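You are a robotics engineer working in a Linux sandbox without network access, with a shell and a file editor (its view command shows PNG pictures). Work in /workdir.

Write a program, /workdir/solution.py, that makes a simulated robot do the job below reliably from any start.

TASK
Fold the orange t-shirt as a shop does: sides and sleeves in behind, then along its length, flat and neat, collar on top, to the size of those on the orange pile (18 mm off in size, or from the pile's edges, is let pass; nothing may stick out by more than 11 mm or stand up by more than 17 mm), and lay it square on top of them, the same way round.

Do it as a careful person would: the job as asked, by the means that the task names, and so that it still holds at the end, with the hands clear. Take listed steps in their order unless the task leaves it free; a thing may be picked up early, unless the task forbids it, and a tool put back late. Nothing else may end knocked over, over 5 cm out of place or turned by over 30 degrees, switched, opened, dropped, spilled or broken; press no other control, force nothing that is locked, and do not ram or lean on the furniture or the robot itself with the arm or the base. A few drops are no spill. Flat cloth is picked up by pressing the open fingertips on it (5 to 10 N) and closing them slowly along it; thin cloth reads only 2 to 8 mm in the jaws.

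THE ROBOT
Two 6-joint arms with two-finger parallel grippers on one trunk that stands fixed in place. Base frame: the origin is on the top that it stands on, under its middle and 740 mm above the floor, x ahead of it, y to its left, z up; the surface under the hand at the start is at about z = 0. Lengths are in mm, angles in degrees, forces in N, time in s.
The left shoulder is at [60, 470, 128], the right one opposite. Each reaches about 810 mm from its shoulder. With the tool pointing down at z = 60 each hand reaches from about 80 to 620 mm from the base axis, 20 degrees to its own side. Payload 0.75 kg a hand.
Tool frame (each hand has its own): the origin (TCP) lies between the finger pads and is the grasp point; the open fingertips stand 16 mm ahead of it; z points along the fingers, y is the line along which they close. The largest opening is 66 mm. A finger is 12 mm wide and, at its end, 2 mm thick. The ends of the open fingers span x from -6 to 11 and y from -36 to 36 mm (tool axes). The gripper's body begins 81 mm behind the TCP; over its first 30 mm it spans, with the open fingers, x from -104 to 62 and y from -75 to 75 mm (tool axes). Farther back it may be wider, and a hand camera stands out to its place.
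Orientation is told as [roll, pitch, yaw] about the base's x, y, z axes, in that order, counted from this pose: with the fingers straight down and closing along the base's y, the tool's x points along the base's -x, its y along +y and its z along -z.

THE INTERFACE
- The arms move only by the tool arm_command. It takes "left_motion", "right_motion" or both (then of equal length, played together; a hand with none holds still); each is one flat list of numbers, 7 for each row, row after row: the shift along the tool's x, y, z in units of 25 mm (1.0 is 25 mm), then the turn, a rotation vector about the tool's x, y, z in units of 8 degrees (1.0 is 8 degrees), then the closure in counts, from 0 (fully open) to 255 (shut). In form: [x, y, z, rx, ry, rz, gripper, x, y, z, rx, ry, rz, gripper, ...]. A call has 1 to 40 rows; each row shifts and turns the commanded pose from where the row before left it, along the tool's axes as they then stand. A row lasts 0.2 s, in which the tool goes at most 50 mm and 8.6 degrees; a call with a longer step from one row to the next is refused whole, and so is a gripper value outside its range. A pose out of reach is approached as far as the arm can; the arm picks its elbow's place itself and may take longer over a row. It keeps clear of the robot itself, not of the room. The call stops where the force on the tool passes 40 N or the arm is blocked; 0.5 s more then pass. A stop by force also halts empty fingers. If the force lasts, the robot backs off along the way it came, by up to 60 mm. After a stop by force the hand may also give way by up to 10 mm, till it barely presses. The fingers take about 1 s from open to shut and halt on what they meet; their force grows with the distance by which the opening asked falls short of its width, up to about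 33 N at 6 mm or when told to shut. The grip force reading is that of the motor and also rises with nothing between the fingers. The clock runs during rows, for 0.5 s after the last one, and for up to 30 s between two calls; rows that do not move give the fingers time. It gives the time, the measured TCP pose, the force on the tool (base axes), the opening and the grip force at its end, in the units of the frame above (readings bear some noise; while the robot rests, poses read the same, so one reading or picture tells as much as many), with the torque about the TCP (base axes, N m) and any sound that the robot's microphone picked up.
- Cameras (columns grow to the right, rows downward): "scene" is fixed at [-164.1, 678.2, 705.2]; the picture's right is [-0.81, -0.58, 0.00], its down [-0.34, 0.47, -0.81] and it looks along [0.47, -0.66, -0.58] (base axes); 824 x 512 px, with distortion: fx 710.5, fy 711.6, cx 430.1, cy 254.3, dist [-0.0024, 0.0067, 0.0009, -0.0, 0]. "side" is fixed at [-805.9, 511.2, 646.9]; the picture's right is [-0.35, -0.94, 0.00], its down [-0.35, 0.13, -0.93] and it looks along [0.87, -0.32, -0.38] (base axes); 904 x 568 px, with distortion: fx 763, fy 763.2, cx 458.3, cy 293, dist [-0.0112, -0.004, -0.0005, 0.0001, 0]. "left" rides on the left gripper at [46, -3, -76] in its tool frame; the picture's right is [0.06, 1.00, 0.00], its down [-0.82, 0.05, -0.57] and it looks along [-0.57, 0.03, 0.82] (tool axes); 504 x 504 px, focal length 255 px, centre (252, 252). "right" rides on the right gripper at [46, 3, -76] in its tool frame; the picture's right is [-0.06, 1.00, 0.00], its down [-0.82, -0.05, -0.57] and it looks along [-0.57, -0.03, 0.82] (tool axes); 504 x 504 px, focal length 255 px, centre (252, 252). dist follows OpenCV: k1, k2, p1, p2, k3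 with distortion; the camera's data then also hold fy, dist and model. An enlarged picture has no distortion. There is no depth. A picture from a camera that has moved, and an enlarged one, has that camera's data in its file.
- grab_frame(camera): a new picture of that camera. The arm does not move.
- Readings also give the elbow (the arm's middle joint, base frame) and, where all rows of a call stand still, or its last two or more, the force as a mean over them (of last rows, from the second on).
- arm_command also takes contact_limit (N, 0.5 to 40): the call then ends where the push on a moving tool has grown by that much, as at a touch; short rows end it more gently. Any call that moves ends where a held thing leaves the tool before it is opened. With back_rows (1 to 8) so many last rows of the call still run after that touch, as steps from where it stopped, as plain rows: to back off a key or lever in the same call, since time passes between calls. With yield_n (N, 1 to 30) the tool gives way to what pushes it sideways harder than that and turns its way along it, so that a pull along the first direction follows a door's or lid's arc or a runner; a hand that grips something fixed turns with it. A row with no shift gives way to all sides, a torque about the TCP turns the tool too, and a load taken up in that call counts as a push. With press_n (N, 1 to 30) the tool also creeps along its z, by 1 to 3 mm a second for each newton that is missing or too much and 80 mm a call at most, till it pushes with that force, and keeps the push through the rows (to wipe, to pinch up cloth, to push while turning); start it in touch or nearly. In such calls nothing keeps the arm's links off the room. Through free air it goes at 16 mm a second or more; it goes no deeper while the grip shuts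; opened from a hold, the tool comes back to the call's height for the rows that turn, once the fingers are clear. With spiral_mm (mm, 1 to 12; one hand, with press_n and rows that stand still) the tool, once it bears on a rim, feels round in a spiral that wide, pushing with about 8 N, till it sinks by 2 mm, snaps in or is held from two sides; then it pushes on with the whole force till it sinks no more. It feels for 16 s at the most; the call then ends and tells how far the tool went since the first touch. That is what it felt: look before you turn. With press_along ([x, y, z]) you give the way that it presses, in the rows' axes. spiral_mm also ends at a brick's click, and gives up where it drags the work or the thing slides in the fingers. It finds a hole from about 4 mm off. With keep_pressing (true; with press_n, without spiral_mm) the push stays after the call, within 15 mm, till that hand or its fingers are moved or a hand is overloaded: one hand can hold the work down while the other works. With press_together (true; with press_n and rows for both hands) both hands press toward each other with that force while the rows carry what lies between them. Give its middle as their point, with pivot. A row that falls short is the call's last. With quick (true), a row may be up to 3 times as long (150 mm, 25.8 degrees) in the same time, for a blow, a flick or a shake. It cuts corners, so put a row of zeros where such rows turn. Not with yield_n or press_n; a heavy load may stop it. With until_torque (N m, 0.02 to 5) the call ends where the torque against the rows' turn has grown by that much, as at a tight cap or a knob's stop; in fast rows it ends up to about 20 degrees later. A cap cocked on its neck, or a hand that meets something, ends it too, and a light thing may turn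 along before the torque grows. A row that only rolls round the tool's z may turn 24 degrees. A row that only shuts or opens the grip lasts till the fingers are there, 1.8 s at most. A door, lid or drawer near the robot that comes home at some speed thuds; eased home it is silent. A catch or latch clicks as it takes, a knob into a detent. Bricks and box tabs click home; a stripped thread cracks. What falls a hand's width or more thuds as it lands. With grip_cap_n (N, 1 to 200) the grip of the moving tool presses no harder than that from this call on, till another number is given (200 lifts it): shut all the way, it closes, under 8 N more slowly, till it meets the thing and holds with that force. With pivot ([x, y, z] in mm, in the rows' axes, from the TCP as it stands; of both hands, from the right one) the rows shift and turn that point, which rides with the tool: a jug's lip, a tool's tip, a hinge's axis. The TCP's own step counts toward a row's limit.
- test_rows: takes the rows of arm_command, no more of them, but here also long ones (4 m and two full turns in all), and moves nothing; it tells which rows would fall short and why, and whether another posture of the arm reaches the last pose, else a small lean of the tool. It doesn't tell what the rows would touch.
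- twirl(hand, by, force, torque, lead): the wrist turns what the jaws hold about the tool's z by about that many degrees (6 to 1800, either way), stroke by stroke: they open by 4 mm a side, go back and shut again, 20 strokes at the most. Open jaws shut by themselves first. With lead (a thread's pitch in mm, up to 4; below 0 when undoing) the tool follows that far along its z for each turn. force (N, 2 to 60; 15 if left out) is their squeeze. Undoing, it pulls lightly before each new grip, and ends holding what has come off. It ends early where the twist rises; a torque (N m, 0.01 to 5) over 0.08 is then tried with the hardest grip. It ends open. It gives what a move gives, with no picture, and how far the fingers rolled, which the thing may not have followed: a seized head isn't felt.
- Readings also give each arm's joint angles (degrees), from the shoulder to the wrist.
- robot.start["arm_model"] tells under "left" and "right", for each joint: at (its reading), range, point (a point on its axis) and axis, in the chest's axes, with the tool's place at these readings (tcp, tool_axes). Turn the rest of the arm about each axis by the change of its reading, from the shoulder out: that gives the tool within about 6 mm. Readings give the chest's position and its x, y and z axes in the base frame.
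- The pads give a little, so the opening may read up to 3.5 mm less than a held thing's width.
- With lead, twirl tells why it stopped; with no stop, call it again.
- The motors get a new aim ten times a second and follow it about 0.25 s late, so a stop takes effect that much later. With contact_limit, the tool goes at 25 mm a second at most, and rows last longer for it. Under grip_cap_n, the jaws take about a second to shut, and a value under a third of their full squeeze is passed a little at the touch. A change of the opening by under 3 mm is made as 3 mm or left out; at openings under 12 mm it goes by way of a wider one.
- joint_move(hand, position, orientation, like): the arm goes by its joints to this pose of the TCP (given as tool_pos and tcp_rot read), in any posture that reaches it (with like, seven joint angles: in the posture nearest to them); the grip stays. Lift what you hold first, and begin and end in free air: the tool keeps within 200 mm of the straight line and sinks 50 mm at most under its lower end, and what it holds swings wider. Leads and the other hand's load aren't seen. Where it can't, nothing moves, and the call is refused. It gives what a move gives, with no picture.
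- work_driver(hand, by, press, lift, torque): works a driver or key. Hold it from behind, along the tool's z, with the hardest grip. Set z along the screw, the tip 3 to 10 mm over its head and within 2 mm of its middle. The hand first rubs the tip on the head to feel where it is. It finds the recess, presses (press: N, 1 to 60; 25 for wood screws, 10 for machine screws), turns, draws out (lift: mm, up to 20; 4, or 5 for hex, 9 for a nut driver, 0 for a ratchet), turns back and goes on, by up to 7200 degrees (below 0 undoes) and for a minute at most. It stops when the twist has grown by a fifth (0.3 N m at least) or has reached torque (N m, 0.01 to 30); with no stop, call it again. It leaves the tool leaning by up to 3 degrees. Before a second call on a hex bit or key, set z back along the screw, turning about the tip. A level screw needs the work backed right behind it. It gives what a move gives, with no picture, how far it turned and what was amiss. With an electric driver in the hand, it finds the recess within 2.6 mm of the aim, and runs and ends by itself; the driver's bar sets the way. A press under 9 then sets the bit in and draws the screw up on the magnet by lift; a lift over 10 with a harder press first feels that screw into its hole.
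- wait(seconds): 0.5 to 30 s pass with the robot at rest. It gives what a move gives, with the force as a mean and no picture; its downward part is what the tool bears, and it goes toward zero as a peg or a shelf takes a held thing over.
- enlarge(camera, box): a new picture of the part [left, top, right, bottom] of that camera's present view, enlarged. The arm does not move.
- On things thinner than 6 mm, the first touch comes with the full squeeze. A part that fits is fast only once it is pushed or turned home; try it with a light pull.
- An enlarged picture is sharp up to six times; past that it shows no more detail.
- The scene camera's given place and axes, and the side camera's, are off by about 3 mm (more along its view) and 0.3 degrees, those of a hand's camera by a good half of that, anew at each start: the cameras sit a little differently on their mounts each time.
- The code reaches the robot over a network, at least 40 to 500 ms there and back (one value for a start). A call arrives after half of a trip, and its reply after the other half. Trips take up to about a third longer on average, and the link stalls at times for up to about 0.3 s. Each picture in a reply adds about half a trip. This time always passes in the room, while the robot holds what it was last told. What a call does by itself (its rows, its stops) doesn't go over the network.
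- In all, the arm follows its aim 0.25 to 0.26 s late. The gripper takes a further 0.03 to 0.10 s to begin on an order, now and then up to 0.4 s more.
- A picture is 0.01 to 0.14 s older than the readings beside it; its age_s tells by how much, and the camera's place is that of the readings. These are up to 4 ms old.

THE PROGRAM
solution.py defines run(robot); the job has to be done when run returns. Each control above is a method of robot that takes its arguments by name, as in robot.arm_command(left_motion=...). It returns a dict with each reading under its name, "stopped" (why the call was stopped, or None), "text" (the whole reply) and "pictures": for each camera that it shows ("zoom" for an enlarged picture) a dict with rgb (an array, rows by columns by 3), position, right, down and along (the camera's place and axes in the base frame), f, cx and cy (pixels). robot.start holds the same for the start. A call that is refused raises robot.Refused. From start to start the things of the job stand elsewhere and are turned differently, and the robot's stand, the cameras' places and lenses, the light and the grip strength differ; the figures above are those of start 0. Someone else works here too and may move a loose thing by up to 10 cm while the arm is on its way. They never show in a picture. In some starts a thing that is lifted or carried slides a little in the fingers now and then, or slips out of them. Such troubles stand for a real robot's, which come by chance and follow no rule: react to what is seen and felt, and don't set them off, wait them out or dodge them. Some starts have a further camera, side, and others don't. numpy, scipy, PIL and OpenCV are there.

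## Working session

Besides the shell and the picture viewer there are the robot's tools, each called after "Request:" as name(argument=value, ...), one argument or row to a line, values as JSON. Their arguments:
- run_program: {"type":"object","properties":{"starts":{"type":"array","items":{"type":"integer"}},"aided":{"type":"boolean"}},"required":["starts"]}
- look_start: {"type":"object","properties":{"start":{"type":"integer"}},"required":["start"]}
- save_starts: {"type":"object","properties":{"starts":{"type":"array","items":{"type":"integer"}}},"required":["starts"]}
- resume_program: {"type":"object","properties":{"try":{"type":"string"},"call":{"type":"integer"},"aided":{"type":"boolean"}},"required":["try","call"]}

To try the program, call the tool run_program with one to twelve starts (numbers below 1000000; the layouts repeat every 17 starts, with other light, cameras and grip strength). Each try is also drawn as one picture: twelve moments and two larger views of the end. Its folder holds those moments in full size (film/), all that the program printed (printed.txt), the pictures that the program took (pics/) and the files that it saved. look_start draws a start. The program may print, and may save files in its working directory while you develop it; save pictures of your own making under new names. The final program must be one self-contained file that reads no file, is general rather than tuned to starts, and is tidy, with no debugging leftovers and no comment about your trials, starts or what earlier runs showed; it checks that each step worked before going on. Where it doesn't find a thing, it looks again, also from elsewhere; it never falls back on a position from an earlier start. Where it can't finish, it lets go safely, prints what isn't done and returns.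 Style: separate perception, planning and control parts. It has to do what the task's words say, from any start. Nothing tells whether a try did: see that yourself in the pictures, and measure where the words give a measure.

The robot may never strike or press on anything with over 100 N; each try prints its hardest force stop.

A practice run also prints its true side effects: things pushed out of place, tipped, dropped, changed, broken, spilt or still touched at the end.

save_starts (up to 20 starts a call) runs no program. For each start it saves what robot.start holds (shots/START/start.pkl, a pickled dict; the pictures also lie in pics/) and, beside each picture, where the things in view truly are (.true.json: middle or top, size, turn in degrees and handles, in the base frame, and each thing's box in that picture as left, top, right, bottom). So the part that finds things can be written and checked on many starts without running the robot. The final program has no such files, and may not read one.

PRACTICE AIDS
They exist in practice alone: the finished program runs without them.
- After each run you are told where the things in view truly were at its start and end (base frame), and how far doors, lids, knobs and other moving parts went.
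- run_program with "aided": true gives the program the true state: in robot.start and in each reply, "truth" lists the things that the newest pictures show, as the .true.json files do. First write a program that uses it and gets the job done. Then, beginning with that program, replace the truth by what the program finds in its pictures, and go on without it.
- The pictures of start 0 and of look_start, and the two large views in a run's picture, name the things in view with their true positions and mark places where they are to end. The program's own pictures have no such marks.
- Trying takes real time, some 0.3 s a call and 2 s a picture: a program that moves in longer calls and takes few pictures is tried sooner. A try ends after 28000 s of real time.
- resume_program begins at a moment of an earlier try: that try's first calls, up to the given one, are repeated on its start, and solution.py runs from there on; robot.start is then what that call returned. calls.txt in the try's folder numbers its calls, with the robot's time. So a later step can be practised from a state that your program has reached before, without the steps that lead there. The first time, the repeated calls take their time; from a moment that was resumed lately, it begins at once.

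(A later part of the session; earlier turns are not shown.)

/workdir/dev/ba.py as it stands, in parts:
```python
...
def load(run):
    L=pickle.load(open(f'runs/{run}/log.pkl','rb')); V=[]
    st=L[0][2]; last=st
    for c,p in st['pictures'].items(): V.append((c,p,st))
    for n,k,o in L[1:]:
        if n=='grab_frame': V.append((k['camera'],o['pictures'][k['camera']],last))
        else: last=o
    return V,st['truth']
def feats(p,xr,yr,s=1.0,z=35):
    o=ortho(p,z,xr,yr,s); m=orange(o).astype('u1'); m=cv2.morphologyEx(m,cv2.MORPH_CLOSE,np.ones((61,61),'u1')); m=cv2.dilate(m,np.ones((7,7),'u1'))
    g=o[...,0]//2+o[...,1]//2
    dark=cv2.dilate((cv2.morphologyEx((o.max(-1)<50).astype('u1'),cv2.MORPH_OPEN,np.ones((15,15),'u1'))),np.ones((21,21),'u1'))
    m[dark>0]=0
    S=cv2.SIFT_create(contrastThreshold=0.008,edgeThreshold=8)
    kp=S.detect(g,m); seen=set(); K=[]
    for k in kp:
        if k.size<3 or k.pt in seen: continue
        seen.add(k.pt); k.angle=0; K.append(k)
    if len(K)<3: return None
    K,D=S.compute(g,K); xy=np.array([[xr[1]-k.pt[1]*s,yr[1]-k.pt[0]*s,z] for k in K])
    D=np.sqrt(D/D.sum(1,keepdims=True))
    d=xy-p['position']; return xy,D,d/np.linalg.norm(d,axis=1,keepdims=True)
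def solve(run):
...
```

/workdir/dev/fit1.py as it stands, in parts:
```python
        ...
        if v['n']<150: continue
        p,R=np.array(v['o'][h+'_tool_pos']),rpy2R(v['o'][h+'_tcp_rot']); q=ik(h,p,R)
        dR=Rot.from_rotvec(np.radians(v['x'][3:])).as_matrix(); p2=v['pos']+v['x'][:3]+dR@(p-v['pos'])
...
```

```bash
cd /workdir; mkdir -p src; cat > src/00_head.py <<'E'
"""Spread a crumpled t-shirt, fold it as a shop does and lay it square on the pile.

Lengths are in mm and angles in degrees, in the robot's base frame; the table is z = 0.
The parts are: geometry, perception, planning, control, and the job that ties them together.
"""
import itertools
from dataclasses import dataclass

import cv2
import numpy as np
from scipy import ndimage
from scipy.spatial import cKDTree
from scipy.spatial.transform import Rotation

HANDS = ("left", "right")
SIDE = {"left": 1.0, "right": -1.0}
OTHER = {"left": "right", "right": "left"}
UP = np.array([0.0, 0.0, 1.0])


class Trouble(Exception):
    """A step could not be done."""

E
cat > src/10_geometry.py <<'E'

# =============================================================================
# Geometry
# =============================================================================

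SHOULDER = {"left": np.array([60.0, 470.0, 128.0]), "right": np.array([60.0, -470.0, 128.0])}
UPPER_ARM, FOREARM, HAND_LENGTH, ARM_KINK = 305.9, 300.0, 200.0, 11.31
JOINT_LOW = np.array([-170.0, -98.0, 24.0, -165.0, 8.0, -168.0])
JOINT_HIGH = np.array([170.0, 66.0, 165.0, 165.0, 120.0, 168.0])
TIP = 16.0                                   # the fingertips stand this far ahead of the TCP
TOOL_DOWN = np.diag([-1.0, 1.0, -1.0])


def norm(v):
    return np.linalg.norm(v, axis=-1)


def unit(v):
    v = np.asarray(v, float)
    return v / np.maximum(norm(v), 1e-9)[..., None]


def heading(degrees):
    angle = np.radians(degrees)
    return np.stack([np.cos(angle), np.sin(angle)], -1)


def bearing(v):
    v = np.asarray(v, float)
    return np.degrees(np.arctan2(v[..., 1], v[..., 0]))


def wrap(degrees):
    return (degrees + 180.0) % 360.0 - 180.0


def left_of(v):
    return np.stack([-v[..., 1], v[..., 0]], -1)


def at_height(xy, z):
    xy = np.asarray(xy, float)
    return np.concatenate([xy[..., :2], np.broadcast_to(z, xy.shape[:-1])[..., None]], -1)


def turn(axis, degrees):
    """Rotation matrices about the x (0), y (1) or z (2) axis."""
    angle = np.radians(np.asarray(degrees, float))
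    i, j = (axis + 1) % 3, (axis + 2) % 3
    matrix = np.zeros(angle.shape + (3, 3))
    matrix[..., axis, axis] = 1.0
    matrix[..., i, i] = matrix[..., j, j] = np.cos(angle)
    matrix[..., j, i] = np.sin(angle)
    matrix[..., i, j] = -np.sin(angle)
    return matrix


def from_rotvec(degrees):
    return Rotation.from_rotvec(np.radians(degrees)).as_matrix()


def to_rotvec(matrix):
    return np.degrees(Rotation.from_matrix(matrix).as_rotvec())


def tool_axes(pointing, closing):
    """Tool axes (as columns) with the fingers along `pointing`, closing along `closing`."""
    z = unit(pointing)
    y = unit(closing - z * np.sum(z * closing, -1, keepdims=True))
    z = np.broadcast_to(z, y.shape)
    return np.stack([np.cross(y, z), y, z], -1)


def arm_points(hand, joints):
    """Elbow, wrist, TCP and tool axes for these joint angles."""
    q = np.moveaxis(np.asarray(joints, float), -1, 0)
    base = turn(2, q[0])
    elbow = SHOULDER[hand] + UPPER_ARM * (base @ turn(1, q[1] + ARM_KINK))[..., 2]
    forearm = base @ turn(1, q[1] + q[2])
    wrist = elbow + FOREARM * forearm[..., 2]
    axes = forearm @ turn(2, q[3]) @ turn(1, q[4]) @ turn(2, q[5])
    return elbow, wrist, wrist + HAND_LENGTH * axes[..., 2], axes


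def forward(hand, joints):
    return arm_points(hand, joints)[2:]


def inverse(hand, tcp, axes):
    """Joint angles for a tool pose, elbow up; out of reach the elbow comes out straight."""
    wrist = tcp - HAND_LENGTH * axes[..., 2] - SHOULDER[hand]
    reach = np.clip(norm(wrist), 20.0, UPPER_ARM + FOREARM)
    slope = np.degrees(np.arctan2(norm(wrist[..., :2]), wrist[..., 2]))

    def corner(near, far):
        cosine = (near ** 2 + reach ** 2 - far ** 2) / (2 * near * reach)
        return np.degrees(np.arccos(np.clip(cosine, -1, 1)))

    upper, lower = slope - corner(UPPER_ARM, FOREARM), slope + corner(FOREARM, UPPER_ARM)
    swing = bearing(wrist)
    m = np.swapaxes(turn(2, swing) @ turn(1, lower), -1, -2) @ axes
    return np.stack([swing, upper - ARM_KINK, lower - upper + ARM_KINK,
                     np.degrees(np.arctan2(m[..., 1, 2], m[..., 0, 2])),
                     np.degrees(np.arccos(np.clip(m[..., 2, 2], -1, 1))),
                     np.degrees(np.arctan2(m[..., 2, 1], -m[..., 2, 0]))], -1)


def joint_slack(joints):
    """How far the tightest joint is from its end; negative where the pose can't be had."""
    return np.minimum(joints - JOINT_LOW, JOINT_HIGH - joints).min(-1)


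def depth_inside(polygon, points):
    """Signed distance of points from the sides of a convex, anticlockwise polygon."""
    inward = left_of(unit(np.roll(polygon, -1, 0) - polygon))
    return (np.asarray(points)[..., :2] @ inward.T - np.sum(polygon * inward, -1)).min(-1)


def resample(line, count):
    """Evenly spaced points along a polyline."""
    line = np.asarray(line, float)
    run = np.r_[0.0, np.cumsum(norm(np.diff(line, axis=0)))]
    stops = np.linspace(0.0, run[-1], count)
    return np.column_stack([np.interp(stops, run, column) for column in line.T])


@dataclass
class Box:
    """A rectangle on the table; `ahead` is the unit vector along its length."""
    centre: np.ndarray
    ahead: np.ndarray
    length: float
    width: float

    def point(self, along, across):
        along, across = np.asarray(along, float), np.asarray(across, float)
        return self.centre + along[..., None] * self.ahead + across[..., None] * left_of(self.ahead)

    def local(self, points):
        return (np.asarray(points)[..., :2] - self.centre) @ np.array([self.ahead, left_of(self.ahead)]).T

    def corners(self, margin=0.0):
        return self.point(np.array([1, -1, -1, 1]) * (self.length / 2 + margin),
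                          np.array([1, 1, -1, -1]) * (self.width / 2 + margin))

E
cat > src/20_camera.py <<'E'

# =============================================================================
# Perception: cameras
# =============================================================================

class Grid:
    """A top-down raster of the table: rows run along -x and columns along -y."""

    def __init__(self, low, high, step):
        self.step = float(step)
        self.corner = np.array(high, float)
        self.shape = tuple(np.ceil((self.corner - low) / step).astype(int) + 1)

    def to_table(self, pixels):
        return self.corner - np.asarray(pixels, float)[..., ::-1] * self.step

    def to_pixels(self, points):
        return ((self.corner - np.asarray(points)[..., :2]) / self.step)[..., ::-1]

    def points(self):
        rows, columns = np.indices(self.shape)
        return self.to_table(np.stack([columns, rows], -1))

    def fill(self, polygon):
        mask = np.zeros(self.shape, np.uint8)
        cv2.fillPoly(mask, [np.round(self.to_pixels(polygon) * 16).astype(np.int32)], 1, shift=4)
        return mask > 0

    def sample(self, image, points):
        column, row = np.moveaxis(self.to_pixels(points), -1, 0)
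        return ndimage.map_coordinates(image.astype(np.float32), [row, column], order=1, mode="nearest")

    def disc(self, radius):
        size = 2 * int(round(radius / self.step)) + 1
        return cv2.getStructuringElement(cv2.MORPH_ELLIPSE, (size, size))

    def morph(self, mask, operation, radius):
        return cv2.morphologyEx(mask.astype(np.uint8), operation, self.disc(radius)) > 0


def is_orange(rgb):
    red, green, blue = np.moveaxis(cv2.GaussianBlur(rgb, (0, 0), 0.6).astype(np.float32), -1, 0)
    return (red > 1.42 * green) & (red > 2.0 * blue) & (red - blue > 24)


def is_dark(rgb):
    return (cv2.GaussianBlur(rgb, (0, 0), 0.8).max(-1) < 62) & ~is_orange(rgb)


class Calibration:
    """Corrections for the arms' joint readings and for each camera's mount."""
    JOINT_SPREAD = np.array([1.0, 0.6, 0.6, 2.5, 2.0, 2.5])
    HAND_MOUNT_SPREAD = np.array([1.5, 1.5, 1.5, 0.15, 0.15, 0.15])
    FIXED_MOUNT_SPREAD = np.array([3.0, 3.0, 3.0, 0.3, 0.3, 0.3])

    def __init__(self, start):
        self.cameras = list(HANDS) + [name for name in start["pictures"] if name not in HANDS]
        self.spread = np.array([self.JOINT_SPREAD] * 2 + [self.HAND_MOUNT_SPREAD] * 2
                               + [self.FIXED_MOUNT_SPREAD] * (len(self.cameras) - 2))
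        self.values = np.zeros_like(self.spread)
        self.mounts = {}
        for hand in HANDS:
            tcp, axes = read_pose(start, hand)
            position, camera = told_pose(start["pictures"][hand])
            self.mounts[hand] = axes.T @ (position - tcp), axes.T @ camera

    def joint_offsets(self, hand):
        return self.values[HANDS.index(hand)]

    def camera_on_tool(self, hand, tcp, axes):
        shift, mount = self.mounts[hand]
        return tcp + axes @ shift, axes @ mount

    def camera_pose(self, name, position, axes):
        """The true place and axes of a camera, from those that it tells."""
        if name in HANDS:
            shift, mount = self.mounts[name]
            tool = axes @ mount.T
            joints = inverse(name, position - tool @ shift, tool)
            position, axes = self.camera_on_tool(name, *forward(name, joints + self.joint_offsets(name)))
        error = self.values[2 + self.cameras.index(name)]
        return position + axes @ error[:3], axes @ from_rotvec(error[3:])


def read_pose(reading, hand):
    rotation = Rotation.from_euler("xyz", reading[hand + "_tcp_rot"], degrees=True).as_matrix()
    return np.array(reading[hand + "_tool_pos"], float), rotation @ TOOL_DOWN


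def told_pose(picture):
    axes = np.column_stack([picture["right"], picture["down"], picture["along"]])
    return np.array(picture["position"], float), Rotation.from_matrix(axes).as_matrix()


class View:
    """One picture, with the camera that took it."""

    def __init__(self, name, picture, calibration):
        self.name = name
        self.rgb = np.ascontiguousarray(picture["rgb"], np.uint8)
        self.focal = np.array([picture["f"], picture.get("fy", picture["f"])], float)
        self.middle = np.array([picture["cx"], picture["cy"]], float) - 0.5
        self.told = told_pose(picture)
        if "dist" in picture:
            matrix = np.array([[self.focal[0], 0, self.middle[0]], [0, self.focal[1], self.middle[1]], [0, 0, 1]])
            self.rgb = cv2.undistort(self.rgb, matrix, np.array(picture["dist"], float))
        self.recalibrate(calibration)

    def recalibrate(self, calibration):
        self.position, self.axes = calibration.camera_pose(self.name, *self.told)

    def project(self, points):
        local = (points - self.position) @ self.axes
        pixels = local[..., :2] / np.maximum(local[..., 2:], 1e-3) * self.focal + self.middle
        return np.clip(pixels, -1e4, 1e4)

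    def rays(self, pixels):
        flat = (np.asarray(pixels, float) - self.middle) / self.focal
        return unit(at_height(flat, 1.0) @ self.axes.T)

    def on_plane(self, pixels, z):
        rays = self.rays(pixels)
        return (self.position + rays * ((z - self.position[2]) / np.minimum(rays[..., 2:], -1e-3)))[..., :2]

    def top_down(self, image, grid, z, outside=0):
        """An image of this view as it falls on the plane at height z."""
        pixels = self.project(at_height(grid.points(), z)).astype(np.float32)
        return cv2.remap(image, pixels, None, cv2.INTER_LINEAR, borderValue=outside)


def cloth_features(view, height=35.0):
    """SIFT features on the cloth in a top-down copy of the view: places, descriptors, camera rays."""
    spots = np.argwhere(is_orange(view.rgb))[::7, ::-1]
    places = view.on_plane(spots, height)
    places = places[norm(places - [250.0, 0.0]) < 750]
    if len(places) < 100:
        return None
    grid = Grid(places.min(0) - 30, places.max(0) + 30, 1.2)
    image = view.top_down(view.rgb, grid, height)
    mask = cv2.dilate(cv2.morphologyEx(is_orange(image).astype(np.uint8), cv2.MORPH_CLOSE,
                                       np.ones((51, 51), np.uint8)), grid.disc(3))
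    mask[grid.morph(grid.morph(is_dark(image), cv2.MORPH_OPEN, 14), cv2.MORPH_DILATE, 12)] = 0
    grey = image[..., 0] // 2 + image[..., 1] // 2
    sift = cv2.SIFT_create(contrastThreshold=0.008, edgeThreshold=8)
    points = list({point.pt: point for point in sift.detect(grey, mask) if point.size >= 2.6}.values())
    if len(points) < 10:
        return None
    for point in points:
        point.angle = 0.0
    points, descriptors = sift.compute(grey, points)
    places = grid.to_table([point.pt for point in points])
    descriptors = np.sqrt(descriptors / np.maximum(descriptors.sum(1, keepdims=True), 1e-6))
    return places, descriptors, unit(at_height(places, height) - view.position) @ view.axes


def match_features(first, second, most=40):
    """Index pairs of features that look alike and lie near each other."""
    likeness = first[1] @ second[1].T
    likeness[norm(first[0][:, None] - second[0]) > 110] = 0.0
    best = likeness.argmax(1)
    runner_up, winner = np.sqrt(np.maximum(2 - 2 * np.sort(likeness, 1)[:, -2:].T, 1e-9))
    good = (likeness.argmax(0)[best] == np.arange(len(best))) & (winner < 0.75 * runner_up) & (winner < 0.5)
    chosen = np.nonzero(good)[0]
    chosen = chosen[np.argsort((winner / runner_up)[chosen])[:most]]
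    return (chosen, best[chosen]) if len(chosen) >= 6 else None


def calibrate(calibration, views):
    """Fit the corrections so that all views agree on the cloth; returns the share of matches that do."""
    features = [cloth_features(view) for view in views]
    index, rays = [], []
    for i, j in itertools.combinations([k for k, found in enumerate(features) if found], 2):
        pair = match_features(features[i], features[j])
        if pair:
            index += [(i, j)] * len(pair[0])
            rays.append(np.stack([features[i][2][pair[0]], features[j][2][pair[1]]], 1))
    if len(index) < 60:
        return 0.0
    index, rays = np.array(index), np.concatenate(rays)

    def mismatch(values):
        calibration.values = values.reshape(-1, 6)
        poses = [calibration.camera_pose(view.name, *view.told) for view in views]
        origin, axes = (np.array(part)[index] for part in zip(*poses))
        ray = np.einsum("nkij,nkj->nki", axes, rays)
        slope = ray[..., :2] / ray[..., 2:]
        hit = origin[..., :2] + slope * (35.0 - origin[..., 2:])
        gap, parallax = hit[:, 0] - hit[:, 1], slope[:, 0] - slope[:, 1]
        rise = -np.sum(gap * parallax, 1) / (np.sum(parallax ** 2, 1) + 50.0 ** -2)
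        return np.column_stack([gap + parallax * rise[:, None], rise / 50.0])

    values, spread = calibration.values.ravel().copy(), calibration.spread.ravel()
    for scale in (40, 25, 15, 8, 5, 3, 2, 2, 2):
        error = mismatch(values)
        weight = np.repeat(0.35 / (1 + (norm(error) / scale) ** 2), 3)
        slopes = np.column_stack([(mismatch(values + step) - error).ravel() / 0.01
                                  for step in 0.01 * np.eye(len(values))]) * weight[:, None]
        values = values - np.linalg.solve(slopes.T @ slopes + np.diag(spread ** -2.0),
                                          slopes.T @ (error.ravel() * weight) + values / spread ** 2)
    agreement = np.mean(norm(mismatch(values)) < 3.0)
    for view in views:
        view.recalibrate(calibration)
    return agreement

E
cat > dev/env.py <<'E'
import glob,pickle,sys,time,os,json
for _f in sorted(glob.glob('/workdir/src/*.py')): exec(compile(open(_f).read(),_f,'exec'))
np.set_printoptions(precision=1,suppress=True,linewidth=200)
def show(ims,cols,path='/tmp/a.png',size=None):
    if size: ims=[cv2.resize(i,size,interpolation=cv2.INTER_AREA) for i in ims]
    H=max(i.shape[0] for i in ims); W=max(i.shape[1] for i in ims)
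    ims=[np.pad(i if i.ndim==3 else np.dstack([i]*3),((0,H-i.shape[0]+2),(0,W-i.shape[1]+2),(0,0))) for i in ims]; ims+=[ims[0]*0]*(-len(ims)%cols)
    cv2.imwrite(path,np.vstack([np.hstack(ims[i:i+cols]) for i in range(0,len(ims),cols)])[...,::-1])
def label(im,t,pos=(4,14)):
    im=np.ascontiguousarray(im); cv2.putText(im,str(t),pos,0,0.45,(0,0,0),3); cv2.putText(im,str(t),pos,0,0.45,(255,255,0),1); return im
E
cat > /tmp/t.py <<'E'
exec(open('dev/env.py').read())
for r in ['004_start13','004_start5','004_start2','004_start8']:
    L=pickle.load(open(f'runs/{r}/log.pkl','rb')); st=L[0][2]
    P=[(k['camera'],o['pictures'][k['camera']]) for n,k,o in L if n=='grab_frame']
    res=[]
    for sub in (P,P[:8],P[8:16],P[16:26]):
        c=Calibration(st); V=[View(n,p,c) for n,p in [('scene',st['pictures']['scene'])]+sub]
        t=time.time(); a=calibrate(c,V); dt=time.time()-t
        e=[]
        for h in HANDS:
            p=np.array([300,SIDE[h]*100,16.]); R=turn(2,bearing(p-SHOULDER[h]))@TOOL_DOWN
            e.append(forward(h,inverse(h,p,R)+c.joint_offsets(h))[0]-p)
        print(r,len(sub),round(a,2),round(dt,1),c.values[0],c.values[1],*e)
E
python3 /tmp/t.py
```

```text
004_start13 28 0.96 4.7 [-0.6  0.4 -0.   1.6  0.3 -0.7] [-1.   0.1 -0.3  2.4  1.6 -3.2] [-0.9  1.4 -3. ] [-1.9 -3.6  0.5]
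004_start13 8 0.98 1.0 [-0.4  0.2  0.   1.6  0.3 -0.5] [-1.1  0.1 -0.1  2.4  1.5 -3.3] [ 0.3  2.  -1.7] [-1.9 -4.6 -0.2]
004_start13 8 0.94 1.0 [-0.7  0.1  0.2  1.6  0.3 -0.7] [-0.7  0.  -0.1  2.5  1.6 -2.9] [-1.8  1.3 -1.5] [-4.4 -3.4  0.3]
004_start13 10 0.96 1.4 [-0.9  0.4  0.1  1.6  0.4 -0.9] [-0.6 -0.  -0.   2.3  1.5 -2.9] [-2.8  1.  -3.1] [-4.6 -2.9  0.5]
004_start5 28 0.96 4.6 [-0.8 -0.3  0.2  1.6 -0.1 -2.1] [ 0.7 -0.   0.7 -2.4  0.   1.8] [-1.3 -0.4  1.5] [-0.5 -4.7 -2.7]
004_start5 8 0.95 1.0 [-0.5 -0.1 -0.   1.6  0.1 -1.9] [ 0.6  0.   0.3 -2.4  0.1  1.8] [0.8 0.4 1. ] [ 1.2 -3.  -1.4]
004_start5 8 0.95 1.0 [-0.8 -0.3  0.1  1.7  0.  -2.2] [ 0.6 -0.1  0.7 -2.4  0.2  1.8] [-1.3 -0.6  1.8] [-0.5 -5.1 -2. ]
004_start5 10 0.96 1.2 [-0.7 -0.2  0.   1.6  0.1 -2.1] [ 0.7  0.1  0.5 -2.4  0.1  1.8] [-0.5 -0.3  1.2] [-0.  -4.  -3.1]
004_start2 28 0.93 3.8 [ 0.6 -0.1  0.4 -3.4 -2.3  1.6] [-0.6 -0.4  0.6  0.   0.2  2.9] [-1.3 -7.4 -1.2] [ 1.5 -5.4  0.5]
004_start2 8 0.92 0.8 [ 0.8  0.   0.4 -3.4 -2.2  1.7] [-0.5 -0.4  0.7 -0.1 -0.1  2.8] [-0.1 -6.4 -1.6] [ 1.4 -5.2 -0.6]
004_start2 8 0.94 0.8 [ 0.7  0.4  0.2 -3.6 -2.2  1.3] [-0.4 -0.1  0.2 -0.   0.3  2.8] [-0.8 -7.5 -3.6] [ 1.8 -3.6 -0.3]
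004_start2 10 0.94 1.1 [ 0.7  0.   0.4 -3.4 -2.2  1.6] [-0.4  0.1  0.3 -0.2  0.3  3.1] [-0.9 -7.3 -1.6] [ 1.3 -4.5 -2. ]
004_start8 28 0.94 4.4 [ 0.3  0.3 -0.1 -0.4  0.8  1.1] [-0.1  0.5 -0.1  0.4  0.7 -1.4] [-0.6  2.7 -1.5] [-1.9 -1.9 -3.5]
004_start8 8 0.93 1.0 [ 0.4  0.1 -0.  -0.5  0.8  1.3] [-0.1  0.5 -0.1  0.4  0.7 -1.5] [-0.1  3.3 -0.5] [-1.7 -2.1 -3.5]
004_start8 8 0.94 1.0 [ 0.4  0.2 -0.2 -0.6  0.8  1.1] [-0.   0.4 -0.   0.3  0.7 -1.4] [-0.1  2.1 -0.8] [-2.2 -2.2 -2.8]
004_start8 10 0.94 1.1 [ 0.3  0.3 -0.2 -0.5  0.9  1. ] [-0.   0.5 -0.1  0.4  0.7 -1.4] [-0.7  2.6 -1.6] [-2.3 -1.9 -3.2]
```

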